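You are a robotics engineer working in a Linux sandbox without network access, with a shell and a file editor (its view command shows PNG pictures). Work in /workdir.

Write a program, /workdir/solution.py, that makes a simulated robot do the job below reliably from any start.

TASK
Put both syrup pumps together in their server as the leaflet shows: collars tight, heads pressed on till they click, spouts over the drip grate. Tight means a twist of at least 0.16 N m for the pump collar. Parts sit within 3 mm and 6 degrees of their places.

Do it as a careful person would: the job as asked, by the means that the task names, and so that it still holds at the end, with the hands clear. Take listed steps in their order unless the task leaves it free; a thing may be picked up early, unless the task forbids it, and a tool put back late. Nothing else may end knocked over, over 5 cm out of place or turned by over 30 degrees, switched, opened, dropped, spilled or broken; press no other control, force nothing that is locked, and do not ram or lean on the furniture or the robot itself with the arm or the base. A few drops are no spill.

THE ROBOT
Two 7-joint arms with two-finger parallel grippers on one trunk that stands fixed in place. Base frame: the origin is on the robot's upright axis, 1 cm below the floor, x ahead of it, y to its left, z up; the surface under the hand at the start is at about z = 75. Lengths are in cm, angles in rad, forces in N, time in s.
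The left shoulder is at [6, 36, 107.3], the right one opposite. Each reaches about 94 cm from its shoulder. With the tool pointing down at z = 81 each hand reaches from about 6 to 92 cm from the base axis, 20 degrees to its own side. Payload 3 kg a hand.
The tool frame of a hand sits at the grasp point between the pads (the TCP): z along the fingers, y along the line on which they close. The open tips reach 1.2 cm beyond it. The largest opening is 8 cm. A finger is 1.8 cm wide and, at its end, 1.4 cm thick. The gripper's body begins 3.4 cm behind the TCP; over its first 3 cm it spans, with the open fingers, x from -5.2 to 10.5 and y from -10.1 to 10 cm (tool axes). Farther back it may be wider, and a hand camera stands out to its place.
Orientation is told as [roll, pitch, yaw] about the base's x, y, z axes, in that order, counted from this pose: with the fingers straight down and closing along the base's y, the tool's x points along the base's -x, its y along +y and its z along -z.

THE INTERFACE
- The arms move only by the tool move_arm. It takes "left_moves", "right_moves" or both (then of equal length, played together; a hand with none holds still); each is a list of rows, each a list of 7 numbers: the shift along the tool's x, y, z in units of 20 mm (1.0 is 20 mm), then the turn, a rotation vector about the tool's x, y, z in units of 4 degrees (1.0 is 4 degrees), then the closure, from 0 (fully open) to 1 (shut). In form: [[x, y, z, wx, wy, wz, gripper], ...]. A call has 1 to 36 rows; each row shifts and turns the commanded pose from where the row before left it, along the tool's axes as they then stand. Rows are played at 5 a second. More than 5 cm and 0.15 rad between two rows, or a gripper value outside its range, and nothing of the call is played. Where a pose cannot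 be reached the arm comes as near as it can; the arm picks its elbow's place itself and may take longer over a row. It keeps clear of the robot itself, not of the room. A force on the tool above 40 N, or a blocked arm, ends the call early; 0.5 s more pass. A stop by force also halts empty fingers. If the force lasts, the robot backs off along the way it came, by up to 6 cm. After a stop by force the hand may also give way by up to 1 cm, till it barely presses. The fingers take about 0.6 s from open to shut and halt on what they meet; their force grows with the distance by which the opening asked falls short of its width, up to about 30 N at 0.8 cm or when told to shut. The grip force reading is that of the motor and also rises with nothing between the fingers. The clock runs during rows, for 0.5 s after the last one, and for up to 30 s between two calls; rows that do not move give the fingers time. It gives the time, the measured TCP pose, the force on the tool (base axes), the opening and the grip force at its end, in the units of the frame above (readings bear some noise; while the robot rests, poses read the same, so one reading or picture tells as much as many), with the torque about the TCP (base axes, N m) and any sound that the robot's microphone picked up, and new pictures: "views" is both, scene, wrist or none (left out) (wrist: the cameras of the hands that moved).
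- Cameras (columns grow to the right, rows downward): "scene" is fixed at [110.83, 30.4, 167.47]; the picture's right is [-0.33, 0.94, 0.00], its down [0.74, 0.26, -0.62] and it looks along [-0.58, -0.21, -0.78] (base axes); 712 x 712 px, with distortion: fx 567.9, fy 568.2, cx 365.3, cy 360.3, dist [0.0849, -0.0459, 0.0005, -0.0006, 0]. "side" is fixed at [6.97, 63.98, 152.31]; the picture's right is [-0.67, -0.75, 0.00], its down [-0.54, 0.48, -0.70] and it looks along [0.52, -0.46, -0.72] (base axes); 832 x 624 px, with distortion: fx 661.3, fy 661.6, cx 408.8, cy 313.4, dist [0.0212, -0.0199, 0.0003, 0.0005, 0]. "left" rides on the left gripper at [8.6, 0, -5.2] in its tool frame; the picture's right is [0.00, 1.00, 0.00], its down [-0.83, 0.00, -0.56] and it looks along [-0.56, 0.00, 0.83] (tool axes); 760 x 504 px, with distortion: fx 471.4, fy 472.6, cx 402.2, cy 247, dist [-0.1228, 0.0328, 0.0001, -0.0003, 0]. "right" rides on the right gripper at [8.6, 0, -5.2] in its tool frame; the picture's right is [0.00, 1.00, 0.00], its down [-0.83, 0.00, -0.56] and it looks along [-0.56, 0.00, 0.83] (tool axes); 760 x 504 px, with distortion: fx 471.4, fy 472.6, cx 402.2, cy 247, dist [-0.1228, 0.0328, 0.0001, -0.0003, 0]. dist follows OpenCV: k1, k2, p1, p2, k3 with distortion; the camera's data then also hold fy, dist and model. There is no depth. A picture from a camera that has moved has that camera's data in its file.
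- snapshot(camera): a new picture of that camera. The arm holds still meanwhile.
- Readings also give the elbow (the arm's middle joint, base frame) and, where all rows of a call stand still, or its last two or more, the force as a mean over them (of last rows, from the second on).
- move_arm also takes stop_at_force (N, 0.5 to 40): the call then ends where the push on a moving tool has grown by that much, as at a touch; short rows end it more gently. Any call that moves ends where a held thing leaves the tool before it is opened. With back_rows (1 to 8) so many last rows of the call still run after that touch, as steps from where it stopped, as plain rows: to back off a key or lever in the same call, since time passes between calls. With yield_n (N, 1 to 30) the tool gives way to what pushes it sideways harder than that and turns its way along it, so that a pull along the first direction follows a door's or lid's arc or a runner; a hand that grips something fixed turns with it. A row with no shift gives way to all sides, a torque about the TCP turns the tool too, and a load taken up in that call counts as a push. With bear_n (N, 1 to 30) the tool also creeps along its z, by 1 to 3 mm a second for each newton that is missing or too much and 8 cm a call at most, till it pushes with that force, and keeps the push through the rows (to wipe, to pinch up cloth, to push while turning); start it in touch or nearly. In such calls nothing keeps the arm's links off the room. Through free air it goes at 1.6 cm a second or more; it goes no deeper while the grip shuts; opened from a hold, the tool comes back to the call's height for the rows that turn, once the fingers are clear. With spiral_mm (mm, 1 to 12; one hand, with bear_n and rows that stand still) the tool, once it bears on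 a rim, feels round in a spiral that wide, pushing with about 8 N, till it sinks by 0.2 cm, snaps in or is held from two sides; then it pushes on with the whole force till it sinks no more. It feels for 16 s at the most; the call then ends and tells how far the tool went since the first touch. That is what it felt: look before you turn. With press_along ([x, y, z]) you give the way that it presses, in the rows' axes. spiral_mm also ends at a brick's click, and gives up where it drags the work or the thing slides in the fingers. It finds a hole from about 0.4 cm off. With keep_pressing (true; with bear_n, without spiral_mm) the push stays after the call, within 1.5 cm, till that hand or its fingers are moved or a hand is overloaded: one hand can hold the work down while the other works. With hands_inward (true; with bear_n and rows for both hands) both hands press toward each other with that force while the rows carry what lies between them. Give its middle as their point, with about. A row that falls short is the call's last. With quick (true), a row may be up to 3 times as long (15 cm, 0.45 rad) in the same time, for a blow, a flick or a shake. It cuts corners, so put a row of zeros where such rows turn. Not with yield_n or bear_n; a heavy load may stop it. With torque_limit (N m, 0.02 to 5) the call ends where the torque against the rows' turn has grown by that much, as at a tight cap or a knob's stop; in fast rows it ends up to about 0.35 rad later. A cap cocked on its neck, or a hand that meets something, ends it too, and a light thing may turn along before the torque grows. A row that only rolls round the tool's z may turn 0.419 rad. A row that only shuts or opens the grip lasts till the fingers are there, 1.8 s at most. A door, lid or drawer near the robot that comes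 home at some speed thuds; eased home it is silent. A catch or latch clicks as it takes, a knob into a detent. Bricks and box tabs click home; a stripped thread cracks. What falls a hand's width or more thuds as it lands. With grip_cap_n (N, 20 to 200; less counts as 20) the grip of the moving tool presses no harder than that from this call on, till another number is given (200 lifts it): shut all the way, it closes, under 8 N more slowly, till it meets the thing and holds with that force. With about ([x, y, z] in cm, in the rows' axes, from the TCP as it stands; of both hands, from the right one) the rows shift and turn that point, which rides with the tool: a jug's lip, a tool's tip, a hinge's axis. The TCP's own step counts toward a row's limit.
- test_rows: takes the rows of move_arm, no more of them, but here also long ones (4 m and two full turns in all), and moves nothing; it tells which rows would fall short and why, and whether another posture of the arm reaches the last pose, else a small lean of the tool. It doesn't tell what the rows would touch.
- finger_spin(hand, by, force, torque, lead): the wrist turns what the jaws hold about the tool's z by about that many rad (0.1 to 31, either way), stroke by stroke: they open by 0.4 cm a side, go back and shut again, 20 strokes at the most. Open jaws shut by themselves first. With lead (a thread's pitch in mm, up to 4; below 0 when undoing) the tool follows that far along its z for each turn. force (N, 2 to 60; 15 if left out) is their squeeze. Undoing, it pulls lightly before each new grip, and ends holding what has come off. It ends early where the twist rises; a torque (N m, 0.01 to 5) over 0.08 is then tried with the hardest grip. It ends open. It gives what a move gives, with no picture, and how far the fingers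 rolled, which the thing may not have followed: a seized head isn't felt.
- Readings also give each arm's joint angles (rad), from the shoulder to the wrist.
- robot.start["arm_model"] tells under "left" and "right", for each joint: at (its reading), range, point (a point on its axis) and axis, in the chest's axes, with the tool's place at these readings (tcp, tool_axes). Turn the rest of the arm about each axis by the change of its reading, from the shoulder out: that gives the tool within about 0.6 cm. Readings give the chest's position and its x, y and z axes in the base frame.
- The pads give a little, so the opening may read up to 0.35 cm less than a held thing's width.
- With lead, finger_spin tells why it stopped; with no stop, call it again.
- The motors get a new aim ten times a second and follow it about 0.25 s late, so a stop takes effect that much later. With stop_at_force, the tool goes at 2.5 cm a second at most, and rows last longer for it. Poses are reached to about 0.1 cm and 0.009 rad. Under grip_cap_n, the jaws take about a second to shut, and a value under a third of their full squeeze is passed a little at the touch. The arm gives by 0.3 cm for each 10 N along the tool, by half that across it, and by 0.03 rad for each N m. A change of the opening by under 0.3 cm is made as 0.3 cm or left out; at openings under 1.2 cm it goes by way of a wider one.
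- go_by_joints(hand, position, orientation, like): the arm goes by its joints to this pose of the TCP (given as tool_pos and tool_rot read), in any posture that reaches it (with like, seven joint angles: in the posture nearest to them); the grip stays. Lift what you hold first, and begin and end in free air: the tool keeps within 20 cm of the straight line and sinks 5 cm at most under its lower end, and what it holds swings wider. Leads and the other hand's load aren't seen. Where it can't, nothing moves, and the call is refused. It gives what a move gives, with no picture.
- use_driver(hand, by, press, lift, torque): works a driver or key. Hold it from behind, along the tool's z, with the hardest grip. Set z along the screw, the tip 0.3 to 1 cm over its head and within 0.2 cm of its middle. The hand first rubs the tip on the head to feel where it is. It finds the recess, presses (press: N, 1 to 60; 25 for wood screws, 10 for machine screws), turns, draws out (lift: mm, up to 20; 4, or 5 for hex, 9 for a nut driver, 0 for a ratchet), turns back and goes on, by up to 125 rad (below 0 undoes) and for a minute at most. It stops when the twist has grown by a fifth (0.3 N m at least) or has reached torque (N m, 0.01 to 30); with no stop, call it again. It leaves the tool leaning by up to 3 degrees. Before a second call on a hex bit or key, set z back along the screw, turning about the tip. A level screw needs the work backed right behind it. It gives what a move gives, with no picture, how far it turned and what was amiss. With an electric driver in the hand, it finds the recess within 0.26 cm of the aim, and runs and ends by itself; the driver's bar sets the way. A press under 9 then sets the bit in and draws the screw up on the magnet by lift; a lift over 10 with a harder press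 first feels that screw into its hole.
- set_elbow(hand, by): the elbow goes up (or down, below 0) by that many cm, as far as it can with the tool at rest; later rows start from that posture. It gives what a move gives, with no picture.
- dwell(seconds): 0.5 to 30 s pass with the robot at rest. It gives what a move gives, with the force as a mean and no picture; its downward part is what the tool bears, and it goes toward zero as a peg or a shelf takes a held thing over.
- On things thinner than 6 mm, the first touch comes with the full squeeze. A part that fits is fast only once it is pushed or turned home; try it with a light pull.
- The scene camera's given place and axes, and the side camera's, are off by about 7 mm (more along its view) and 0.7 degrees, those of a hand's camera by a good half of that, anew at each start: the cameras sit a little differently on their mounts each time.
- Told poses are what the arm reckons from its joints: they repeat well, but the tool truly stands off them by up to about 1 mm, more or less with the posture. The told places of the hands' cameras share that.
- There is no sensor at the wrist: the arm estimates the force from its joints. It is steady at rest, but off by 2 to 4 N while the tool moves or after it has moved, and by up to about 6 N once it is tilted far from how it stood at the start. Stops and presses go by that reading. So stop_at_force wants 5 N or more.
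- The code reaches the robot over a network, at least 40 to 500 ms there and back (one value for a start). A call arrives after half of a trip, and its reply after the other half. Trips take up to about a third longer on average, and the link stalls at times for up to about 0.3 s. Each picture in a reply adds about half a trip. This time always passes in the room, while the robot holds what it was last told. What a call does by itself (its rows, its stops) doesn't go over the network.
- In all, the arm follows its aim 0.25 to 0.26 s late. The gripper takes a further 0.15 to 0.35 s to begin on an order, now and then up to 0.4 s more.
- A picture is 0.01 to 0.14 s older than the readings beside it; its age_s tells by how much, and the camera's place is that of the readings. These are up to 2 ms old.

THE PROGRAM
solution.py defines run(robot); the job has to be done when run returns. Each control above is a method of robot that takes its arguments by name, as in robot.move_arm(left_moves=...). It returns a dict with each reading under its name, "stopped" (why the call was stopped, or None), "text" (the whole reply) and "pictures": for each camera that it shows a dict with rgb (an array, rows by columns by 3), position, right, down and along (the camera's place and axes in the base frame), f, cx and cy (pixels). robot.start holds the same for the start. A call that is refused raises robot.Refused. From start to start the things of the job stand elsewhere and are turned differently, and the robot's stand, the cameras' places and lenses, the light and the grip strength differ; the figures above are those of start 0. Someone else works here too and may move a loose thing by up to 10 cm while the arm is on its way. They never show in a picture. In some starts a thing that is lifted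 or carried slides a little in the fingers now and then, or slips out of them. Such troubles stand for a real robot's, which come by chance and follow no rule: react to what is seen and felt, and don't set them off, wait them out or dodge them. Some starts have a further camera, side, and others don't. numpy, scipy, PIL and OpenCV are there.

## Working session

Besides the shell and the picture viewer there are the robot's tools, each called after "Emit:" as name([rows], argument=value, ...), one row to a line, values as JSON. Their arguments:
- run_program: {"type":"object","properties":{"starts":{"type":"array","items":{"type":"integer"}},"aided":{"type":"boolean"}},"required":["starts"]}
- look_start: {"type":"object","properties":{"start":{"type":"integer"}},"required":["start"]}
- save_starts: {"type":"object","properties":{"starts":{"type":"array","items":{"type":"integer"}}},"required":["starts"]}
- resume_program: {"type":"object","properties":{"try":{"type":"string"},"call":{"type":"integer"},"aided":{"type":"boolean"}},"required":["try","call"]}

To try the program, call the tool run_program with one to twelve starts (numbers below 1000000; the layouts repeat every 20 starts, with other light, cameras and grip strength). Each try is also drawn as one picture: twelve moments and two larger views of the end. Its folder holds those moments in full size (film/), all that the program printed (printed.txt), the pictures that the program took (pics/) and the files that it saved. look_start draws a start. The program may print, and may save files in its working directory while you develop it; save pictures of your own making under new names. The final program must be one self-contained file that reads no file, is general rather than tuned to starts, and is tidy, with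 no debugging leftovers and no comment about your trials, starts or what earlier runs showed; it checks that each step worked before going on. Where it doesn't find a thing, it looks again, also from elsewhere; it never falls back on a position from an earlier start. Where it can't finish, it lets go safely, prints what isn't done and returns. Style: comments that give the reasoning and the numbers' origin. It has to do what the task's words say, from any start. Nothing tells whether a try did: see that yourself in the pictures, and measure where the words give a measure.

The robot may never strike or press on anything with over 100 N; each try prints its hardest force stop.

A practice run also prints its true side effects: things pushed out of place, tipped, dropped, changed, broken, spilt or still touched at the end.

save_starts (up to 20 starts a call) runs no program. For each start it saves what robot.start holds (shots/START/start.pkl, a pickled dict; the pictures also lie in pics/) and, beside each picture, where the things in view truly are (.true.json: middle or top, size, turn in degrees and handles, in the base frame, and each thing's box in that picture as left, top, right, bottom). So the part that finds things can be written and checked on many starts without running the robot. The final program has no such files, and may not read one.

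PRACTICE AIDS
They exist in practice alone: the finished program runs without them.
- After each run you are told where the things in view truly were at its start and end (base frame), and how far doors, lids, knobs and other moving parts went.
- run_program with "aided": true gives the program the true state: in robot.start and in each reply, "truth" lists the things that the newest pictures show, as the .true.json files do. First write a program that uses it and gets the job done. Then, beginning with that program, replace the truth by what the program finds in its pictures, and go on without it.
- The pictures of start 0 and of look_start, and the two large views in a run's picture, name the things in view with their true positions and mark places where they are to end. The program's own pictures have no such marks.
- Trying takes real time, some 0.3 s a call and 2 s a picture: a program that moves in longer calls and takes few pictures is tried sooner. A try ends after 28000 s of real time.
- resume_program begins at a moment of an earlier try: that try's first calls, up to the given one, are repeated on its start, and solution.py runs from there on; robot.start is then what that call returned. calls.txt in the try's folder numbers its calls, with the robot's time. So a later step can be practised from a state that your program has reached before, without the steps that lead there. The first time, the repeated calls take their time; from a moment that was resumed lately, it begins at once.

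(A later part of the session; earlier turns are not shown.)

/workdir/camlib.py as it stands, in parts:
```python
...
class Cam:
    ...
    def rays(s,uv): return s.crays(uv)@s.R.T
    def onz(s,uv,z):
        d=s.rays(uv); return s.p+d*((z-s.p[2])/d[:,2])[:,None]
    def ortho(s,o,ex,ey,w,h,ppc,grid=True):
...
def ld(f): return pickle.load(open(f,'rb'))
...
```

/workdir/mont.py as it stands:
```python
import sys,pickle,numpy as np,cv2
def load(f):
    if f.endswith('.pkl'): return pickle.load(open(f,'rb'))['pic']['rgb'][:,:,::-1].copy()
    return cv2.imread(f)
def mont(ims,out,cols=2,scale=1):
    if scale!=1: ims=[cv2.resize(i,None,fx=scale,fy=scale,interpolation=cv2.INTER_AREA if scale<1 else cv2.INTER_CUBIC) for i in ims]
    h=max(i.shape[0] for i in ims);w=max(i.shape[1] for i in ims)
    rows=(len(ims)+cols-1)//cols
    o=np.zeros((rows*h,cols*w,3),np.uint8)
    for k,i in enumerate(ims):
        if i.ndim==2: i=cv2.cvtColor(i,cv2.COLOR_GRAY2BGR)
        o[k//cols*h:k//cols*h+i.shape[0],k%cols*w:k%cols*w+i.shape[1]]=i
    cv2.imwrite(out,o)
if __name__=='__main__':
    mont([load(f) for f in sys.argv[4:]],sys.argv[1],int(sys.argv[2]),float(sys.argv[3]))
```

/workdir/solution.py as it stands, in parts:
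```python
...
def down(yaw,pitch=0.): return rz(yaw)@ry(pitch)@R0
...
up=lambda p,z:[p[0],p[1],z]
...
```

Emit:
run_program(starts=[0], aided=true)

```text
start 0: the program ran to its end; ended at 108 s after 66 calls; force stops 0; side effects: sy plunger1 is still touched; picture: runs/009_start0/film.png
truly, at the start (base frame, cm): syrup server middle [59.6, 9.2, 80.5], turned -168.0 degrees; drip grate middle [38.2, 4.5, 75.8], turned -94.0 degrees; pump barrel middle [67.1, 34.1, 80.7], turned -98.0 degrees; valve ball middle [63.7, -32.4, 75.7], turned 148.0 degrees; pump spring middle [40.9, -26.5, 77.2], turned 114.0 degrees; pump plunger middle [69.9, -5.6, 79.3], turned -154.0 degrees; pump barrel middle [60.7, 49.0, 80.7], turned -14.0 degrees; valve ball middle [74.5, -28.7, 75.7], turned -138.0 degrees; pump spring middle [37.4, -17.0, 77.2], turned 60.0 degrees; pump plunger middle [60.4, -19.9, 80.1], turned -174.0 degrees; pump collar middle [51.8, 27.7, 76.0], turned -71.0 degrees; pump head middle [41.1, 29.0, 76.3], turned 32.0 degrees; pump collar middle [48.9, 41.5, 76.0], turned -90.0 degrees; pump head middle [45.3, 49.5, 76.3], turned -105.0 degrees; drying board middle [55.2, -13.5, 75.9], turned -84.0 degrees; syrup pump leaflet middle [88.7, -10.6, 88.2], turned -93.0 degrees
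truly, at the end (base frame, cm): syrup server middle [60.3, 9.4, 80.5], turned -168.0 degrees; drip grate middle [59.2, 15.2, 76.7], turned 12.0 degrees; pump barrel middle [67.1, 34.1, 80.7], turned -98.0 degrees; valve ball middle [63.7, -32.4, 75.7], turned 148.0 degrees; pump spring middle [40.9, -26.5, 77.2], turned 114.0 degrees; pump plunger middle [69.9, -5.6, 79.3], turned -154.0 degrees; pump barrel middle [60.7, 49.0, 80.7], turned -14.0 degrees; valve ball middle [74.5, -28.7, 75.7], turned -138.0 degrees; pump spring middle [37.4, -17.0, 77.2], turned 60.0 degrees; pump plunger middle [60.3, -19.9, 86.4], turned -173.0 degrees; pump collar middle [51.9, 27.6, 76.0], turned -71.0 degrees; pump head middle [41.1, 29.0, 76.3], turned 32.0 degrees; pump collar middle [48.9, 41.5, 76.0], turned -90.0 degrees; pump head middle [45.3, 49.5, 76.3], turned -105.0 degrees; drying board middle [55.2, -13.5, 75.9], turned -84.0 degrees; syrup pump leaflet middle [88.7, -10.6, 88.2], turned -93.0 degrees
3.44:-0.4 3.18:-0.6 3.05:-0.5 3.00:3.9 2.96:10.3
3.38:0.5 3.17:0.2 3.00:1.8 3.00:6.2 3.00:11.7
grate held 33.4 [39.15, 11.71, 77.53] [0.061, -0.03, -1.635] F [2.4, 2.5, 21.5] T [-0.65, -1.57, 0.28] gap 5.54 30.2  {}
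down [ 7.62 -6.01  2.7 ] 12.0 2 [76.5, 78.8] [59.6, 9.2, 80.5] -168.0 [14.76 -6.04  4.28] [0.3, 0.4, -2.1]
free [ 7.54 -5.9   2.4 ] 12.0 3 [75.8, 78.8] [59.6, 9.2, 80.5] -168.0 [14.77 -6.05  4.22] [1.1, 0.5, -1.3]
push [ 2.44 -5.83  2.2 ] 12.0 2 [75.8, 78.4] [59.6, 9.2, 80.5] -168.0 [13.94 -5.99  3.29] [-0.2, 1.2, -1.3]
push [ 1.11 -5.86  2.2 ] 12.0 2 [75.8, 78.4] [59.6, 9.2, 80.5] -168.0 [12.49 -5.96  3.33] [-0.1, 1.5, 0.0]
push [ 0.48 -5.93  2.2 ] 12.0 2 [75.8, 78.4] [59.6, 9.2, 80.5] -168.0 [11.85 -6.05  3.28] [-0.8, 0.7, 0.3]
push [-0.03 -5.92  1.8 ] 12.0 0 [75.8, 77.6] [59.6, 9.2, 80.5] -168.0 [11.4  -5.98  3.28] [0.0, 1.7, -0.1]
push [-0.01 -5.82  1.8 ] 12.0 0 [75.8, 77.6] [59.6, 9.2, 80.5] -168.0 [11.27 -5.92  3.31] [-3.4, 0.1, -0.6]
collar held 73.7 [52.03, 27.7, 76.46] [-0.002, 0.0, 0.003] F [0.0, 0.0, 0.6] T [0.05, 0.15, 0.08] gap 4.48 30.1  {}
    [([51.9, 27.5, 89.6], -71.0, 1, [88.5, 90.7]), ([48.9, 41.5, 76.0], -90.0, 0, [74.9, 77.1])]
12.85 0.5; 12.8 0.8; 12.71 0.9; 12.73 -2.7; 12.72 -9.5; 12.72 -16.5; 12.18 -13.9; 12.18 -11.9; 12.18 -14.3; 11.92 -13.8; server [-0.86 -5.95  1.8 ] 12.0 0 [75.8, 77.6] [60.3, 9.4, 80.5] -168.0 [11.92  3.64 11.01] [-13.8, -2.6, -1.0]
plunger held 107.0 [60.72, -19.92, 83.76] [0.0, 0.0, 0.002] F [-1.0, 2.0, 0.4] T [-0.14, -0.05, 0.05] gap 1.4 30.3  {}
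    [([69.9, -5.6, 79.3], -154.0, 0, [74.9, 83.7]), ([60.3, -19.9, 86.4], -173.0, 0, [82.0, 90.8])]
 108.1 [60.66, -19.85, 89.99] [0.0, 0.0, 0.002] F [-0.7, 1.1, -2.7] T [-0.11, -0.04, 0.05] gap 1.4 29.7  {}
```

```bash
cd /workdir
python3 - <<'E'
from camlib import *
from mont import mont,load
C=ld('cal0.pkl')
g=lambda r,n:sorted(glob.glob(f'runs/{r:03d}_start0/p*_{n}.pkl'))
def ax(d): a=np.radians(d); return np.array([np.cos(a),np.sin(a),0]),np.array([-np.sin(a),np.cos(a),0])
c=Cam(ld(g(2,'plunger')[1])['pic'],C['right'])
A=c.ortho([55.2,-13.5,75.7],*ax(-84),(-9,9),(-11,11),30)
c=Cam(ld(g(2,'grate')[0])['pic'],C['left'])
B=c.ortho([38.2,4.5,76.7],*ax(-94),(-11,11),(-3.5,3.5),40)
c=Cam(ld(g(2,'barrel')[3])['pic'],C['left'])
D=c.ortho([67.1,34.1,86.5],*ax(-98),(-2.2,2.2),(-1.9,1.9),100)
c=Cam(ld(g(2,'collar')[0])['pic'],C['left'])
E=c.ortho([48.9,41.5,77.1],*ax(-90),(-2.75,2.75),(-2.375,2.375),80)
cv2.imwrite('v/a.png',np.hstack([A,np.vstack([B,np.hstack([D[:380,:440],E[:380,:440]])])]))
# leaflet corners
c=Cam(ld(g(2,'leaf')[0])['pic'],C['right']); ex,ey=ax(-93); M=np.array([ex,ey,[0,0,1]]); o=np.array([88.7,-10.6,74.9])
print((c.onz([[163,68]],75.1)-o)@M.T)
c=Cam(ld(g(2,'leaf')[1])['pic'],C['right']); print((c.onz([[420,447],[10,428]],101.4)-o)@M.T)
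c=Cam(ld(g(2,'leaf')[4])['pic'],C['right']); print((c.onz([[600,141],[10,121]],75.1)-o)@M.T)
c=Cam(ld(g(2,'plunger')[1])['pic'],C['right']); ex,ey=ax(-84); M=np.array([ex,ey,[0,0,1]]); o=np.array([55.2,-13.5,74.9])
for z in (1.0,1.2,1.6,2.0): print(z,((c.onz([[657,170],[665,295],[520,218],[552,334],[434,362]],74.9+z)-o)@M.T)[:,:2].round(2).tolist())
E
```

```text
[[21.23548181 -9.18558876  0.2       ]]
[[-10.92631953   5.46038102  26.5       ]
 [ 11.55248504   6.23974766  26.5       ]]
[[-21.17739603  -9.73048756   0.2       ]
 [ 15.05091922  -9.37432652   0.2       ]]
1.0 [[3.91, -6.9], [-4.12, -6.86], [3.67, -0.28], [-4.65, -0.3], [-4.34, 6.79]]
1.2 [[4.05, -6.82], [-3.9, -6.78], [3.8, -0.27], [-4.43, -0.29], [-4.12, 6.73]]
1.6 [[4.31, -6.66], [-3.47, -6.62], [4.07, -0.24], [-3.99, -0.27], [-3.69, 6.6]]
2.0 [[4.57, -6.5], [-3.04, -6.46], [4.33, -0.22], [-3.55, -0.24], [-3.26, 6.48]]
```

View /workdir/v/a.png

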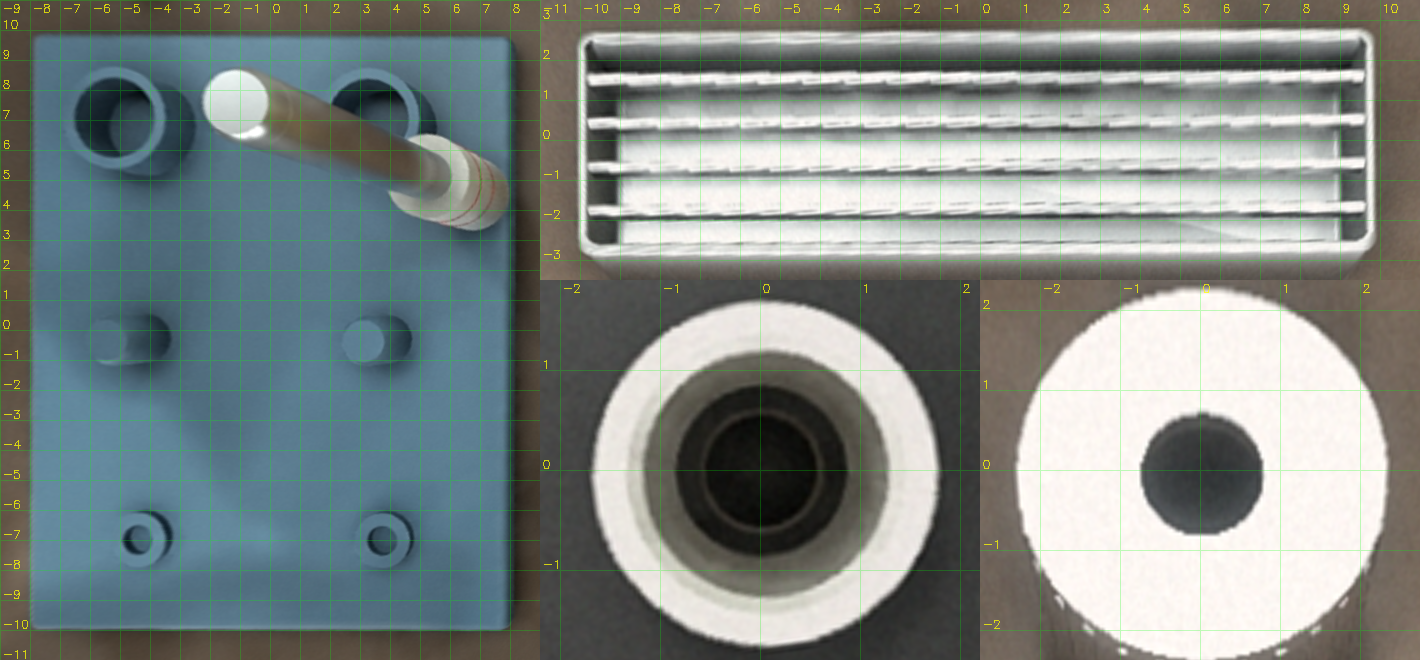

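```bash
cd /workdir; mkdir -p src; cat > src/a_head.py <<'E'
"""Puts both syrup pumps together in their server, in the order of the leaflet:
grate, barrels, balls, springs, plungers, collars, heads.

Every thing is a small model of boxes, cylinders and balls. The same models are
fitted to the hand cameras' pictures and drawn into a height map, against which
every grip and path is planned. Lengths are in cm, angles in rad, forces in N.
"""
import itertools
from dataclasses import dataclass
from functools import cached_property

import cv2
import numpy as np
from scipy import ndimage
from scipy.spatial.transform import Rotation


class Failed(Exception):
    """A step did not work; the text says what was seen or felt."""


# --------------------------------------------------------------------- poses

X, Y, Z = np.eye(3)
# The tool's axes at zero roll, pitch and yaw.
FINGERS_DOWN = np.diag([-1.0, 1.0, -1.0, 1.0])


def shift(x=0.0, y=0.0, z=0.0):
    pose = np.eye(4)
    pose[:3, 3] = x, y, z
    return pose


def turn(vector):
    pose = np.eye(4)
    pose[:3, :3] = Rotation.from_rotvec(vector).as_matrix()
    return pose


def inverse(pose):
    return np.linalg.inv(pose)


def apply(pose, points):
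    """Points moved by one pose, or by each of a stack of poses."""
    return points @ np.swapaxes(pose[..., :3, :3], -1, -2) + pose[..., None, :3, 3]


def rotation_vector(pose):
    return Rotation.from_matrix(pose[..., :3, :3]).as_rotvec()


def norm(vectors):
    return np.linalg.norm(vectors, axis=-1)


def unit(vectors):
    return vectors / (norm(vectors)[..., None] + 1e-12)


def wrap(angle, period=2 * np.pi):
    return (angle + period / 2) % period - period / 2


def tool_pose(position, yaw, lean=0.0):
    """A positive lean brings the wrist out along the yaw and the camera up."""
    return shift(*position) @ turn(Z * yaw) @ turn(Y * lean) @ FINGERS_DOWN


def raised(pose, height):
    return shift(z=height) @ pose


def straight(start, end, step, angle_step=0.13):
    """Evenly spaced poses after start, up to end."""
    move = end[:3, 3] - start[:3, 3]
    spin = rotation_vector(inverse(start) @ end)
    count = int(np.ceil(max(norm(move) / step, norm(spin) / angle_step, 1)))
    return [shift(*move * f) @ start @ turn(spin * f) for f in np.arange(1, count + 1) / count]


def spaced(low, high, step):
    return np.linspace(low, high, int(np.ceil((high - low) / step - 1e-9)) + 1)


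def lattice(*axes):
    return np.stack(np.meshgrid(*axes, indexing="ij"), -1)


def circle(count):
    angles = np.arange(count) * 2 * np.pi / count
    return np.c_[np.cos(angles), np.sin(angles), np.zeros(count)]


E
cat > src/b_models.py <<'E'
# -------------------------------------------------------------------- models

(TABLE, WHITE, BLACK, STEEL, MIRROR, HOLE, SHADE, RED, LABEL, BLUE, COIL, PAPER, PAD,
 FINGER) = range(14)


class Solid:
    """A convex body about the origin of its frame; faces across z have the material `cap`."""

    def __init__(self, frame, half, cap, side=None):
        self.frame, self.half = frame, np.array(half, float)
        self.cap, self.side = cap, cap if side is None else side
        self.corners = lattice(*[(-h, h) for h in self.half]).reshape(-1, 3)

    def slab(self, axis, origin, rays):
        slope = np.where(abs(rays[:, axis]) < 1e-9, 1e-9, rays[:, axis])
        middle, half = -origin[..., axis] / slope, self.half[axis] / abs(slope)
        return middle - half, middle + half

    def round_span(self, origin, rays):
        a, b = (rays ** 2).sum(-1) + 1e-12, (rays * origin).sum(-1)
        square = b * b - a * ((origin ** 2).sum(-1) - self.half[0] ** 2)
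        root = np.where(square > 0, np.sqrt(abs(square)), -np.inf)
        return (-b - root) / a, (-b + root) / a

    def hit(self, origin, rays):
        """How far along each ray the body begins (inf for a miss), and its material there."""
        side_in, side_out = self.side_span(origin, rays)
        cap_in, cap_out = self.slab(2, origin, rays)
        enter = np.maximum(side_in, cap_in)
        met = (enter < np.minimum(side_out, cap_out)) & (enter > 0)
        return np.where(met, enter, np.inf), np.where(cap_in > side_in, self.cap, self.side)


class Box(Solid):
    def side_span(self, origin, rays):
        (x_in, x_out), (y_in, y_out) = self.slab(0, origin, rays), self.slab(1, origin, rays)
        return np.maximum(x_in, y_in), np.minimum(x_out, y_out)

    def edges(self, eye, step):
        """Points on the lines that can show as edges, and their directions."""
        points, directions = [], []
        for axis in range(3):
            count = int(2 * self.half[axis] / step)
            axes = [(-h, h) if h > 0.02 else (h,) for h in self.half]
            axes[axis] = (np.arange(count) - (count - 1) / 2) * step
            points.append(lattice(*axes).reshape(-1, 3))
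            directions.append(np.tile(np.eye(3)[axis], (len(points[-1]), 1)))
        return np.vstack(points), np.vstack(directions)

    def skin(self, step):
        points = lattice(*[spaced(-h, h, step) for h in self.half]).reshape(-1, 3)
        return points[(abs(points) > self.half - 1e-6).any(1)]


class Cylinder(Solid):
    def side_span(self, origin, rays):
        return self.round_span(origin[..., :2], rays[:, :2])

    def rim(self, step):
        return circle(max(12, int(2 * np.pi * self.half[0] / step)))

    def edges(self, eye, step):
        radius, _, half = self.half
        rim = self.rim(step)
        ends = (-half, half) if half > 0.02 else (half,)
        points = [rim * radius + Z * end for end in ends]
        directions = [np.cross(Z, rim) for _ in ends]
        if norm(eye[:2]) > radius:
            count = int(2 * half / step)
            line = np.outer((np.arange(count) - (count - 1) / 2) * step, Z)
            for sign in (-1, 1):
                angle = np.arctan2(eye[1], eye[0]) + sign * np.arccos(radius / norm(eye[:2]))
                points.append(line + radius * np.array([np.cos(angle), np.sin(angle), 0]))
                directions.append(np.tile(Z, (count, 1)))
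        return np.vstack(points), np.vstack(directions)

    def skin(self, step):
        radius, _, half = self.half
        rim = self.rim(step) * radius
        return np.vstack([rim + Z * z for z in spaced(-half, half, step)]
                         + [rim[::2] / 2 + Z * z for z in (-half, half)])


class Ball(Solid):
    def side_span(self, origin, rays):
        return self.round_span(origin, rays)

    def edges(self, eye, step):
        across = unit(np.cross(eye, X + 0.1 * Y))
        rim = circle(16) @ [across, np.cross(unit(eye), across), unit(eye)]
        return rim * self.half[0], np.cross(unit(eye), rim)

    def skin(self, step):
        return unit(Box.skin(self, step)) * self.half[0]


def box(x, y, z, cap, side=None, frame=np.eye(4)):
    spans = np.array([x, y, z], float)
    return Box(frame @ shift(*spans.mean(1)), np.ptp(spans, axis=1) / 2, cap, side)


def cylinder(radius, low, high, cap, side=None, frame=np.eye(4)):
    return Cylinder(frame @ shift(z=(low + high) / 2), (radius, radius, (high - low) / 2),
                    cap, side)


# All sizes are measured on the parts themselves. Each frame has its origin under the part
# as it stands upright. The server's front, and so the spouts, face its -y. Holes are drawn
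# as thin dark patches. Steel that faces up mirrors the bright ceiling (STEEL), upright steel
# mirrors the table (MIRROR).
WELLS = ((-5.6, 3.7), (5.6, 3.7))
SERVER_TOP = 11.2
RECESS_Y, RECESS_FLOOR, TRAY_RIM = -5.9, 0.9, 1.6
SHAPES = {
    "server": [box((-11.8, 11.8), (-2.3, 9.7), (0, SERVER_TOP), STEEL, MIRROR),
               box((-11.8, 11.8), (-9.7, -2.3), (0, TRAY_RIM), BLACK),
               box((-11.0, 11.0), (-2.32, -2.3), (2.7, 10.3), LABEL)]
    + [box((x - 3.8, x + 3.8), (y - 3.8, y + 3.8), (SERVER_TOP, SERVER_TOP + 0.01), HOLE)
       for x, y in WELLS],
    "grate": [box((-10, 10), (-2.8, 2.8), (0, 1.8), STEEL, MIRROR)],
    "barrel": [cylinder(2.7, 0, 0.4, WHITE), cylinder(1.7, 0.4, 11.6, WHITE),
               box((-3.65, 3.65), (-3.65, 3.65), (8.7, 9.45), BLACK),
               box((-4.4, 4.4), (-4.4, 4.4), (9.45, 9.8), BLACK),
               cylinder(1.25, 11.6, 11.61, SHADE)],
    "ball": [Ball(shift(z=0.8), (0.8, 0.8, 0.8), COIL)],
    "spring": [cylinder(1.12, 0, 4.5, COIL)],
    "plunger": [cylinder(1.2, 0, 2.8, WHITE), cylinder(0.7, 2.8, 8.65, MIRROR),
                cylinder(0.6, 8.65, 8.8, STEEL)],
    "collar": [cylinder(2.3, 0, 2.2, STEEL, MIRROR), cylinder(0.75, 2.2, 2.21, HOLE),
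               cylinder(1.8, -0.01, 0, MIRROR)],
    "head": [cylinder(1.7, 0, 2.8, RED),
             cylinder(0.46, 1.5, 9.6, RED, frame=shift(z=1.8) @ turn(X * np.pi / 2)),
             cylinder(0.45, 0, 1.8, RED, frame=shift(y=-9.55))],
    "board": [box((-8, 8), (-10, 10), (0, 0.8), BLUE)]
    + [cylinder(radius, 0.8, top, BLUE, frame=shift(x, y)) for x in (-4, 4)
       for y, radius, top in ((6.8, 1.65, 1.6), (-0.2, 0.75, 2.0), (-6.8, 0.9, 1.1))],
    "leaflet": [box((-21, 21), (0, 30.5), (-0.03, 0), PAPER,
                    frame=shift(y=-9.6, z=0.1) @ turn(X * np.pi / 3)),
                box((-21, 21), (-9.5, 9.65), (0, 0.03), PAPER)],
}

# The hand in the tool's frame, measured on pictures of one hand taken by the other: body,
# the block on its back, camera, camera strut, wrist.
PALM = 3.45
FINGER_TIP = 1.2
HAND = [box((-2.0, 2.0), (-10.2, 10.2), (-6.0, -PALM), WHITE),
        box((-2.7, 2.7), (-10.4, 10.4), (-15.0, -6.0), WHITE),
        box((-5.2, -2.0), (-1.6, 1.6), (-8.2, -4.5), BLACK),
        box((-1.35, 1.35), (-1.35, 1.35), (-2.6, 0), BLACK,
            frame=shift(8.65, 0, -5.3) @ turn(Y * -0.596)),
        box((2.7, 8.5), (-0.5, 0.5), (-9.8, -7.2), BLACK),
        cylinder(4.6, -29.0, -11.0, WHITE)]
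# The camera's frame (picture right, picture down, view) in the tool's frame, as told.
CAMERA = shift(8.65, 0, -5.2) @ turn(Y * -0.596) @ turn(Z * np.pi / 2)


def fingers(gap):
    """Pad, finger end and knuckle on either side of this opening."""
    frames = [turn(Z * angle) @ shift(y=gap / 2) for angle in (0, np.pi)]
    return [solid for frame in frames for solid in (
        box((-0.9, 0.9), (0, 0.95), (-0.8, FINGER_TIP), PAD, frame=frame),
        box((-0.9, 0.9), (0.95, 1.45), (-0.8, FINGER_TIP), FINGER, frame=frame),
        box((-1.05, 1.05), (0.9, 2.7), (-PALM, -0.8), FINGER, frame=frame))]


@dataclass(eq=False)
class Thing:
    kind: str
    pose: np.ndarray
    solids: list = None
    fitted: bool = False  # True once a part sits in the server

    def __post_init__(self):
        self.solids = self.solids or SHAPES[self.kind]

    @property
    def position(self):
        return self.pose[:3, 3]

    @cached_property
    def bounds(self):
        corners = np.vstack([apply(s.frame, s.corners) for s in self.solids])
        return np.array([corners.min(0), corners.max(0)])

    @property
    def middle(self):
        return apply(self.pose, self.bounds).mean(0)

    @cached_property
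    def radius(self):
        return norm(np.ptp(self.bounds, axis=0)) / 2


def skin(solids, step):
    return np.vstack([apply(solid.frame, solid.skin(step)) for solid in solids])


def cast(things, origin, rays):
    """For each unit ray: distance, material and index of the first thing that it meets."""
    depth = np.full(len(rays), np.inf)
    material, owner = np.full(len(rays), TABLE), np.full(len(rays), -1)
    origin = np.broadcast_to(origin, rays.shape)
    for index, thing in enumerate(things):
        offset = thing.middle - origin
        miss = np.einsum("ij,ij->i", offset, offset) - np.einsum("ij,ij->i", offset, rays) ** 2
        close = np.flatnonzero(miss < thing.radius ** 2)
        if len(close) == 0:
            continue
        starts, ways = origin[close], rays[close]
        for solid in thing.solids:
            frame = thing.pose @ solid.frame
            axes = frame[:3, :3]
            distance, face = solid.hit((starts - frame[:3, 3]) @ axes, ways @ axes)
            nearer = distance < depth[close]
            won = close[nearer]
            depth[won], material[won], owner[won] = distance[nearer], face[nearer], index
    return depth, material, owner


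E
cat > src/d_space.py <<'E'
# ---------------------------------------------------------------- free space

class HeightMap:
    """The tops of the known things. What lies above it can also be reached from straight above."""

    CELL = 0.2
    CORNER = np.array([-10.0, -100.0])
    CELLS = (700, 1000)

    def __init__(self, things, table):
        self.table = table
        self.tops = np.full(self.CELLS, -np.inf, np.float32)
        self.grown = {}
        for thing in things:
            outline = apply(thing.pose, lattice(*thing.bounds.T).reshape(-1, 3))
            (i0, j0), (i1, j1) = self.cell(outline.min(0)), self.cell(outline.max(0))
            cells = lattice(np.arange(i0, i1 + 1), np.arange(j0, j1 + 1)).reshape(-1, 2)
            sky = np.c_[self.CORNER + cells * self.CELL, np.full(len(cells), 200.0)]
            depth = cast([thing], sky, np.tile(-Z, (len(cells), 1)))[0]
            self.tops[tuple(cells.T)] = np.maximum(self.tops[tuple(cells.T)], 200 - depth)

    def cell(self, points):
        index = np.rint((points[..., :2] - self.CORNER) / self.CELL).astype(int)
        return tuple(np.clip(index[..., k], 0, self.CELLS[k] - 1) for k in (0, 1))

    def height(self, points, margin=0.0):
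        """The highest top within `margin` of each point; -inf over the bare table."""
        if margin not in self.grown:
            size = 2 * round(margin / self.CELL) + 1
            disc = cv2.getStructuringElement(cv2.MORPH_ELLIPSE, (size, size))
            self.grown[margin] = cv2.dilate(self.tops, disc)
        return self.grown[margin][self.cell(points)]

    def lift_needed(self, clouds, margin):
        """How far each cloud of points has to rise to keep `margin` from every thing."""
        return (self.height(clouds, margin) + margin - clouds[..., 2]).max(-1)

    def clearance(self, clouds):
        """The room that each cloud has, in steps up to 2.4 cm; -1 where it meets something."""
        room = np.full(len(clouds), -1.0)
        alive = np.flatnonzero(clouds[..., 2].min(-1) > self.table + 0.1)
        for margin in (0.0, 0.2, 0.4, 0.8, 1.4, 2.4):
            alive = alive[self.lift_needed(clouds[alive], margin) <= 0]
            room[alive] = margin
        return room


E
cat > src/e_arm.py <<'E'
# ---------------------------------------------------------------------- arms

class Chain:
    """An arm's joints, from the robot's own arm model."""

    def __init__(self, start, hand):
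        model = start["arm_model"][hand]
        chest = shift(*start["chest position"])
        chest[:3, :3] = np.transpose(start["chest axes"])
        self.at, self.range = np.array(model["at"]), np.array(model["range"])
        self.points = apply(chest, np.array(model["point"]))
        self.axes = unit(np.array(model["axis"]) @ chest[:3, :3].T)
        tool = shift(*model["tcp"])
        tool[:3, :3] = np.transpose(model["tool_axes"])
        self.tool = chest @ tool
        self.shoulder = self.points[0]
        # The two arms are mirror images: their joints count the other way round.
        self.sense = np.sign(self.axes[0, 2])

    def forward(self, joints):
        """Tool poses, and each joint's point and axis, for a stack of postures."""
        frame = np.tile(np.eye(4), (len(joints), 1, 1))
        link, points, axes = frame.copy(), [], []
        for point, axis, angle in zip(self.points, self.axes, (joints - self.at).T):
            points.append(frame[:, :3, :3] @ point + frame[:, :3, 3])
            axes.append(frame[:, :3, :3] @ axis)
            link[:, :3, :3] = Rotation.from_rotvec(np.outer(angle, axis)).as_matrix()
            link[:, :3, 3] = point - link[:, :3, :3] @ point
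            frame = frame @ link
        return frame @ self.tool, np.stack(points, 1), np.stack(axes, 1)

    def polar(self, poses):
        """Radius and bearing from the shoulder, height, swing (2) and twist of each pose.

        The twist is counted on the branch that the last joint can take, so that a straight
        line in these figures never winds that joint through its stop.
        """
        offset = poses[:, :3, 3] - self.shoulder
        bearing = np.arctan2(offset[:, 1], offset[:, 0])
        along = poses[:, :3, 2]
        swing = unit(np.cross(-Z, along)) * np.arccos(np.clip(-along[:, 2:], -1, 1))
        heading = Rotation.from_rotvec(-swing).apply(-poses[:, :3, 0])
        centre = bearing - self.sense * self.range[6].mean()
        twist = centre + wrap(np.arctan2(heading[:, 1], heading[:, 0]) - centre)
        return np.c_[norm(offset[:, :2]), bearing, poses[:, 2, 3], swing[:, :2], twist]

    def from_polar(self, figures):
        radius, bearing, height, swing_x, swing_y, twist = figures.T
        poses = np.tile(np.eye(4), (len(figures), 1, 1))
        poses[:, :3, :3] = (Rotation.from_rotvec(np.c_[swing_x, swing_y, 0 * twist])
                            * Rotation.from_rotvec(np.outer(twist, Z))).as_matrix()
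        poses[:, :3, 3] = np.c_[self.shoulder[0] + radius * np.cos(bearing),
                                self.shoulder[1] + radius * np.sin(bearing), height]
        return poses @ FINGERS_DOWN

    def solve(self, poses):
        """Elbow-up postures for the poses, and the angle each keeps from its nearest limit."""
        goal = self.polar(poses)
        joints = np.tile([0, 0.1, 0, 2.0, 0, 1.04, 0], (len(poses), 1))
        joints[:, 0] = self.sense * goal[:, 1]
        joints[:, 6] = self.sense * (goal[:, 1] - goal[:, 5])
        begin = self.polar(self.forward(joints)[0])
        begin[:, 5] = goal[:, 5]
        for share in (0.2, 0.4, 0.6, 0.8, 1, 1, 1, 1):
            aim = self.from_polar(begin + share * (goal - begin))
            tool, points, axes = self.forward(joints)
            # Lengths are taken in units of 30 cm, so that they weigh like angles.
            error = np.c_[(aim - tool)[:, :3, 3] / 30, rotation_vector(aim @ inverse(tool))]
            rates = np.concatenate([np.cross(axes, tool[:, None, :3, 3] - points) / 30, axes], 2)
            rates[:, 2] = 0  # the upper arm's roll stays at zero: the elbow points up
            normal = rates @ rates.transpose(0, 2, 1) + 1e-3 * np.eye(7)
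            joints += np.linalg.solve(normal, rates @ error[..., None])[..., 0].clip(-0.6, 0.6)
        slack = np.minimum(joints - self.range[:, 0], self.range[:, 1] - joints).min(1)
        # The arm is straight at an elbow reading of 0.47, and the wrist at a reading of 0.
        slack = np.minimum(slack, np.minimum(joints[:, 3] - 0.55, joints[:, 5] - 0.05))
        return joints, np.where(norm(error) < 0.01, slack, -1.0)

    def forearm(self, joints):
        """Points on the underside of wrist joint and forearm, whose plate bulges to one side."""
        _, points, axes = self.forward(joints)
        wrist, back = points[:, 5], unit(points[:, 3] - points[:, 5])
        bulge = axes[:, 5] * self.sense * 7.0
        centres = np.stack([wrist, wrist + bulge, wrist + back * 9, wrist + back * 9 + bulge,
                            wrist + back * 18], 1)
        shell = Ball(np.eye(4), (6.5,) * 3, WHITE).skin(3.3)
        return (centres[:, :, None] + shell[shell[:, 2] <= 0]).reshape(len(joints), -1, 3)


class Arm:
    """One arm: its readings, the pose it was last told, and what it holds."""

    def __init__(self, robot, hand, readings):
        self.robot, self.hand, self.readings = robot, hand, readings
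        self.side = 1 if hand == "left" else -1
        self.chain = Chain(readings, hand)
        self.aim = self.pose
        self.opening = min(self.gap, 8.0)
        self.load = None  # the held part, with its pose in the tool's frame

    def reading(self, name):
        return np.array(self.readings[f"{self.hand}_{name}"], float)

    @property
    def pose(self):
        spin = Rotation.from_euler("xyz", self.reading("tool_rot")).as_rotvec()
        return shift(*self.reading("tool_pos")) @ turn(spin) @ FINGERS_DOWN

    @property
    def gap(self):
        return float(self.reading("finger_gap"))

    def rows(self, poses):
        steps = inverse(np.array([self.aim, *poses[:-1]])) @ np.array(poses)
        return np.c_[steps[:, :3, 3] / 2, np.degrees(rotation_vector(steps)) / 4,
                     np.full(len(steps), 1 - self.opening / 8)].tolist()

    def play(self, poses, **options):
        """Runs through the poses; returns why the robot stopped early, or None."""
        for first in range(0, len(poses), 36):
            chunk = poses[first:first + 36]
            reply = self.robot.move_arm(**{f"{self.hand}_moves": self.rows(chunk)}, **options)
            self.readings.update(reply)
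            off = inverse(chunk[-1]) @ self.pose
            if reply["stopped"] or norm(off[:3, 3]) > 1.2 or norm(rotation_vector(off)) > 0.04:
                self.aim = self.pose
                return reply["stopped"] or "the arm fell short"
            self.aim = chunk[-1]
        return None

    def body(self, poses, gap, with_load=False, step=0.9):
        points = [skin(HAND[:-1], step), skin(HAND[-1:], 2 * step), skin(fingers(gap), step / 2)]
        if with_load and self.load:
            points.append(apply(self.load.pose, skin(self.load.solids, step)))
        return apply(poses, np.vstack(points))

    def route(self, start, goal, space):
        """Poses from start to goal: up no higher and no sooner than needed, over and down."""
        ends = self.chain.polar(np.array([start, goal]))
        change = ends[1] - ends[0]
        length = np.hypot(change[0], change[1] * ends[:, 0].max())
        count = int(max(length / 3, (norm(change[3:5]) + abs(change[5])) / 0.125)) + 2
        poses = self.chain.from_polar(np.linspace(*ends, count))
        clouds = self.body(poses, max(self.gap, self.opening), True, 1.8)
        lift = np.maximum(space.lift_needed(clouds, 2.4), space.table + 4.5 - clouds[..., 2].min(1))
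        need = ndimage.maximum_filter1d(poses[:, 2, 3] + lift, 3)
        need = np.minimum(np.maximum.accumulate(need), np.maximum.accumulate(need[::-1])[::-1])
        poses[:, 2, 3] = np.maximum(need, poses[:, 2, 3])
        corners = [start, *poses, goal]
        return [pose for a, b in zip(corners, corners[1:]) if not np.allclose(a, b, atol=1e-3)
                for pose in straight(a, b, 3.5)] + [goal]


E
cat > dev/gather.py <<'E'
import pickle,json,time
def from_truth(t):
    k={'syrup server':'server','drip grate':'grate','valve ball':'ball','drying board':'board','syrup pump leaflet':'leaflet'}.get(t['name'],t['name'].replace('pump ',''))
    if k not in SHAPES: return None
    P=shift(t['centre'][0],t['centre'][1],t['foot_top_z'][0])@turn(Z*np.radians(t['yaw']))
    if k=='head': P=P@shift(y=4.2,z=.1)
    if k=='ball': P=shift(*t['centre'])@shift(z=-.8)
    return Thing(k,P)
def looking(target,dist,yaw,lean):
    T=tool_pose((0,0,0),yaw,lean); C=T@CAMERA
    return shift(*(np.array(target)-C[:3,3]-C[:3,2]*dist))@T
def run(robot):
    R=dict(robot.start); arms=[Arm(robot,h,R) for h in('left','right')]; seen={}; data=[]; log=[]
    def note(r):
        for t in r.get('truth') or []:
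            for k in [k for k in seen if k[0]==t['name'] and norm(np.array(k[1])-t['centre'])<1]: del seen[k]
            seen[t['name'],tuple(t['centre'])]=t
    note(R)
    def snap(a,tag):
        r=robot.snapshot(camera=a.hand); note(r); p=dict(r['pictures'][a.hand]); p['rgb']=cv2.imencode('.png',p['rgb'])[1]
        data.append(dict(pic=p,truth=r.get('truth'),hand=a.hand,tool=a.pose,gap=a.gap,tag=tag,aim=a.aim,q=a.reading('joint angles')))
    def go(a,T,space):
        s=a.play(a.route(a.aim,T,space))
        if s: print('STOP',a.hand,s,T[:3,3],a.pose[:3,3],a.chain.solve(T[None]),a.reading('joint angles'))
    space=HeightMap([Thing('x',np.eye(4),[box((20,125),(-95,95),(70,102),WHITE)])],75)
    park=lambda a:tool_pose((22,72*a.side,112),0.4*a.side)
    for a in arms: go(a,park(a),space)
    for a in arms:
        s=a.side
        for eye,yaw,lean in (((58,60,116),-1.57,0),((56,38,122),-1.57,.596),((56,10,122),-1.57,.596),((28,32,118),-.25,.15),((55,26,118),0,0),((48,2,116),1.3,0)):
            go(a,looking((eye[0],eye[1]*s,eye[2]),0,yaw*s,lean),space); snap(a,'survey')
        go(a,park(a),space)
    things=[x for x in map(from_truth,seen.values()) if x]; table=min(t.position[2] for t in things if t.kind=='server')
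    print(len(things),table); space=HeightMap(things,table); rng=np.random.default_rng(0)
    for a in arms:
        for t in sorted(things,key=lambda t:t.position[0]):
            if t.kind in('leaflet','board'): continue
            if t.kind!='server' and (t.kind in('ball','spring','plunger'))!=(a.hand=='right'): continue
            tgt=t.position+Z*t.bounds[1,2]*(.8 if t.kind in('barrel','server') else .5)
            yaws=np.arange(24)*np.pi/12; d={'server':30,'grate':24,'barrel':20,'plunger':20}.get(t.kind,17)
            P=np.array([looking(tgt,d+e,y,0) for e in(0,5,10) for y in yaws]); q,slack=a.chain.solve(P)
            room=space.clearance(np.concatenate([a.body(P,8),a.chain.forearm(q)],1)); ok=(slack>.2)&(room>=1.4)&(a.chain.solve(raised(P,10))[1]>.1)
            if not ok.any(): print('none',t.kind); continue
            tw=a.chain.polar(P)[:,5]; cur=a.chain.polar(a.aim[None])[0,5]; ex=np.repeat([0,1.,2],24)
            i=np.argmin(np.where(ok,abs(tw-cur)+ex,99)); j=np.argmin(np.where(ok,abs(abs(tw-tw[i])-1.5)*2+ex+.1*abs(tw+.8*a.side),99))
            for k in(i,j): go(a,P[k],space); snap(a,(t.kind,t.position.tolist()))
        go(a,park(a),space)
    pickle.dump(dict(data=data,truth=list(seen.values()),start={k:v for k,v in robot.start.items() if k!='pictures'}),open('data.pkl','wb'))
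E
cat src/a_head.py src/b_models.py src/d_space.py src/e_arm.py dev/gather.py > solution.py
python3 - <<'E'
from solution import *
import glob
st=pickle.load(open('shots/0/start.pkl','rb'))
ch={h:Chain(st,h) for h in('left','right')}
np.set_printoptions(precision=2,suppress=True,linewidth=200)
for f in sorted(glob.glob('runs/002_start0/p*.pkl'))[::3]+sorted(glob.glob('runs/008_start0/p*.pkl'))[1:4]:
    d=pickle.load(open(f,'rb'));h=d['cam']
    if h not in ch: continue
    r=dict(st);r.update(d['read']);a=Arm(None,h,r); q=a.reading('joint angles'); s=ch[h].solve(a.pose[None])
    print(h,ch[h].forward(q[None])[0][0,:3,3]-a.pose[:3,3],q,s[0][0],s[1])
for h,s in(('left',1),('right',-1)):
    P=np.array([looking((eye[0],eye[1]*s,eye[2]),0,yaw*s,lean) for eye,yaw,lean in (((58,60,116),-1.57,0),((56,38,122),-1.57,.596),((56,10,122),-1.57,.596),((28,32,118),-.25,.15),((55,26,118),0,0),((48,2,116),1.3,0))]+[tool_pose((22,72*s,112),.4*s)])
    print(ch[h].solve(P)[1],P[:,2,3])
t=time.time();ch[h].solve(np.repeat(P,50,0));print(time.time()-t); print(CAMERA, len(a.body(np.eye(4),8)))
E
df -h /workdir | tail -1
```

```text
right [-0.01  0.08  0.02] [ 0.26  0.    0.18  2.29 -0.62  0.41  0.97] [ 0.44  0.    0.    2.29 -0.62  0.41  0.97] [0.36]
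right [0.03 0.08 0.04] [ 0.03  0.59  0.23  1.55 -0.2   0.92  0.33] [ 0.21  0.58  0.    1.55 -0.04  0.91  0.24] [0.86]
left [-0.04  0.03  0.06] [-0.08  0.27  0.08  2.01 -0.03  0.86 -0.99] [-0.    0.27  0.    2.01 -0.    0.86 -1.01] [0.81]
left [-0.02  0.    0.11] [ 0.15  0.04  0.19  2.13 -0.02  0.98 -1.02] [ 0.33  0.04  0.    2.13 -0.01  0.98 -1.02] [0.91]
left [-0.03  0.09 -0.02] [ 0.14  0.28  0.2   1.8  -0.06  1.06 -1.94] [ 0.32  0.28  0.    1.8  -0.    1.06 -1.98] [1.01]
left [0.   0.03 0.03] [ 0.01 -0.19  0.15  2.91  0.06  0.43 -0.89] [ 0.14 -0.19  0.    2.91 -0.01  0.43 -0.85] [0.13]
left [-0.01  0.01  0.04] [ 0.08 -0.13  0.81  2.67  0.16  0.56  0.74] [ 0.86 -0.09  0.    2.67 -0.01  0.56  0.86] [0.37]
right [0.03 0.07 0.08] [ 0.07  0.27  0.23  2.21 -0.1   0.66  0.37] [ 0.3   0.27  0.    2.22 -0.01  0.66  0.3 ] [0.61]
left [0.   0.03 0.08] [ 0.41  0.52 -0.06  1.9   1.14  0.73  1.13] [0.36 0.52 0.   1.91 1.11 0.71 1.14] [0.66]
left [-0.02  0.07  0.01] [0.36 1.25 0.01 0.51 0.26 2.02 0.41] [0.36 1.24 0.   0.53 0.27 2.01 0.41] [-0.02]
[1.01 0.96 0.95 0.45 1.19 0.25 0.59] [110.8  112.84 112.84 111.57 112.8  110.8  112.  ]
[1.01 0.95 0.95 0.45 1.19 0.25 0.59] [110.8  112.84 112.84 111.57 112.8  110.8  112.  ]
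0.025072813034057617
[[ 0.   -0.83 -0.56  8.65]
 [ 1.    0.    0.    0.  ]
 [ 0.   -0.56  0.83 -5.2 ]
 [ 0.    0.    0.    1.  ]] 2384
/dev/vda        252G  1.8G   80G   3% /
```

Emit:
run_program(starts=[0,2], aided=true)

```text
start 0: the program ran to its end; ended at 186 s after 90 calls; force stops 0; side effects: none; picture: runs/010_start0/film.png
truly, at the start (base frame, cm): syrup server middle [59.6, 9.2, 80.5], turned -168.0 degrees; drip grate middle [38.2, 4.5, 75.8], turned -94.0 degrees; pump barrel middle [67.1, 34.1, 80.7], turned -98.0 degrees; valve ball middle [63.7, -32.4, 75.7], turned 148.0 degrees; pump spring middle [40.9, -26.5, 77.2], turned 114.0 degrees; pump plunger middle [69.9, -5.6, 79.3], turned -154.0 degrees; pump barrel middle [60.7, 49.0, 80.7], turned -14.0 degrees; valve ball middle [74.5, -28.7, 75.7], turned -138.0 degrees; pump spring middle [37.4, -17.0, 77.2], turned 60.0 degrees; pump plunger middle [60.4, -19.9, 80.1], turned -174.0 degrees; pump collar middle [51.8, 27.7, 76.0], turned -71.0 degrees; pump head middle [41.1, 29.0, 76.3], turned 32.0 degrees; pump collar middle [48.9, 41.5, 76.0], turned -90.0 degrees; pump head middle [45.3, 49.5, 76.3], turned -105.0 degrees; drying board middle [55.2, -13.5, 75.9], turned -84.0 degrees; syrup pump leaflet middle [88.7, -10.6, 88.2], turned -93.0 degrees
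truly, at the end (base frame, cm): syrup server middle [59.6, 9.2, 80.5], turned -168.0 degrees; drip grate middle [38.2, 4.5, 75.8], turned -94.0 degrees; pump barrel middle [67.1, 34.1, 80.7], turned -98.0 degrees; valve ball middle [63.7, -32.4, 75.7], turned 148.0 degrees; pump spring middle [40.9, -26.5, 77.2], turned 114.0 degrees; pump plunger middle [69.9, -5.6, 79.3], turned -154.0 degrees; pump barrel middle [60.7, 49.0, 80.7], turned -14.0 degrees; valve ball middle [74.5, -28.7, 75.7], turned -138.0 degrees; pump spring middle [37.4, -17.0, 77.2], turned 60.0 degrees; pump plunger middle [60.4, -19.9, 80.1], turned -174.0 degrees; pump collar middle [51.8, 27.7, 76.0], turned -71.0 degrees; pump head middle [41.1, 29.0, 76.3], turned 32.0 degrees; pump collar middle [48.9, 41.5, 76.0], turned -90.0 degrees; pump head middle [45.3, 49.5, 76.3], turned -105.0 degrees; breakfast box right front ear middle [43.3, -66.7, 75.1], turned to -0.0 degrees (shut 90.0, open 0.0); breakfast box right side middle [43.4, -78.5, 75.1], turned to 0.0 degrees (shut 90.0, open 0.0)
truly, parts that move: breakfast box right front ear turns from 90 (shut) to 0 (open) degrees: -0 at the start, -0 to -0 on the way, -0 at the end; breakfast box right side turns from 90 (shut) to 0 (open) degrees: 0 at the start, 0 to 0 on the way, 0 at the end
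16 74.9

start 2: the program ran to its end; ended at 180 s after 81 calls; force stops 0; side effects: none; picture: runs/010_start2/film.png
truly, at the start (base frame, cm): syrup server middle [49.6, 10.2, 79.6], turned 94.0 degrees; drip grate middle [28.2, 21.3, 74.9], turned -72.0 degrees; pump barrel middle [57.4, 31.2, 79.8], turned 84.0 degrees; valve ball middle [25.4, 5.7, 74.8], turned -14.0 degrees; pump spring middle [34.6, -10.1, 76.2], turned 36.0 degrees; pump plunger middle [30.7, -0.5, 78.4], turned -21.0 degrees; pump barrel middle [42.0, 48.4, 79.8], turned 134.0 degrees; valve ball middle [29.6, -21.1, 74.8], turned 7.0 degrees; pump spring middle [37.3, -15.6, 75.1], turned -74.0 degrees; pump plunger middle [33.1, 7.2, 78.4], turned -106.0 degrees; pump collar middle [43.6, 29.7, 75.1], turned 152.0 degrees; pump head middle [29.1, 35.8, 75.3], turned 89.0 degrees; pump collar middle [72.1, 45.7, 75.1], turned -28.0 degrees; pump head middle [26.1, 55.9, 75.3], turned 167.0 degrees; drying board middle [51.1, -17.1, 75.0], turned -75.0 degrees; syrup pump leaflet middle [75.5, -15.8, 87.2], turned -88.0 degrees
truly, at the end (base frame, cm): syrup server middle [49.6, 10.2, 79.6], turned 94.0 degrees; drip grate middle [28.2, 21.3, 74.9], turned -72.0 degrees; pump barrel middle [57.4, 31.2, 79.8], turned 84.0 degrees; valve ball middle [25.4, 5.7, 74.8], turned -14.0 degrees; pump spring middle [34.6, -10.1, 76.2], turned 36.0 degrees; pump plunger middle [30.7, -0.5, 78.4], turned -21.0 degrees; pump barrel middle [42.0, 48.4, 79.8], turned 134.0 degrees; valve ball middle [29.6, -21.1, 74.8], turned 7.0 degrees; pump spring middle [37.3, -15.6, 75.1], turned -74.0 degrees; pump plunger middle [33.1, 7.2, 78.4], turned -106.0 degrees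; pump collar middle [43.6, 29.7, 75.1], turned 152.0 degrees; pump head middle [29.1, 35.8, 75.3], turned 89.0 degrees; pump collar middle [72.1, 45.7, 75.1], turned -28.0 degrees; pump head middle [26.1, 55.9, 75.3], turned 167.0 degrees; breakfast box right side middle [30.9, -75.3, 74.1], turned to 0.0 degrees (shut 90.0, open 0.0); breakfast box right front ear middle [30.9, -63.6, 74.1], turned to -0.0 degrees (shut 90.0, open 0.0)
truly, parts that move: breakfast box right side turns from 90 (shut) to 0 (open) degrees: 0 at the start, 0 to 0 on the way, 0 at the end; breakfast box right front ear turns from 90 (shut) to 0 (open) degrees: -0 at the start, -0 to -0 on the way, -0 at the end; breakfast box left front ear turns from 90 (shut) to 0 (open) degrees: -0 at the start, -0 to -0 on the way, -0 at the end; breakfast box front wall turns from 90 (shut) to 0 (open) degrees: -0 at the start, -0 to -0 on the way, -0 at the end; breakfast box wall top turns from 90 (shut) to 0 (open) degrees: -0 at the start, -0 to -0 on the way, -0 at the end
16 74.0
none head
none head
none ball
```

```bash
cd /workdir; ls runs | tail -2; python3 - <<'E'
from solution import *
from mont import mont
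import glob
np.set_printoptions(precision=3,suppress=True,linewidth=200)
D=pickle.load(open(glob.glob('runs/*_start2/data.pkl')[-1],'rb'))
mont([cv2.imdecode(d['pic']['rgb'],1)[:,:,::-1] for d in D['data'][:12]],'v/a.png',3,.66)
for h in('left','right'):
    E=np.array([np.r_[(d['tool']-d['aim'])[:3,3],rotation_vector(d['tool']@inverse(d['aim']))] for d in D['data'] if d['hand']==h]); print(E[::3]); print(E.std(0))
E
```

```text
010_start0
010_start2
[[ 0.023 -0.06   0.1   -0.     0.003  0.001]
 [-0.034  0.004  0.074 -0.002 -0.001  0.   ]
 [ 0.     0.049  0.192  0.003  0.003 -0.005]
 [ 0.017  0.031  0.11  -0.003 -0.001 -0.   ]
 [-0.031 -0.06   0.104  0.001 -0.002 -0.003]
 [ 0.019 -0.093  0.06   0.     0.    -0.003]]
[0.03  0.045 0.051 0.002 0.002 0.003]
[[-0.017 -0.01  -0.03  -0.    -0.002 -0.002]
 [ 0.006 -0.044 -0.136  0.003 -0.002  0.001]
 [ 0.123 -0.026 -0.299 -0.001 -0.002 -0.001]
 [ 0.102  0.032 -0.282 -0.001 -0.002 -0.   ]
 [ 0.096 -0.087 -0.259 -0.    -0.004 -0.005]
 [ 0.026 -0.057 -0.259 -0.001  0.001 -0.003]]
[0.049 0.036 0.09  0.002 0.002 0.002]
```

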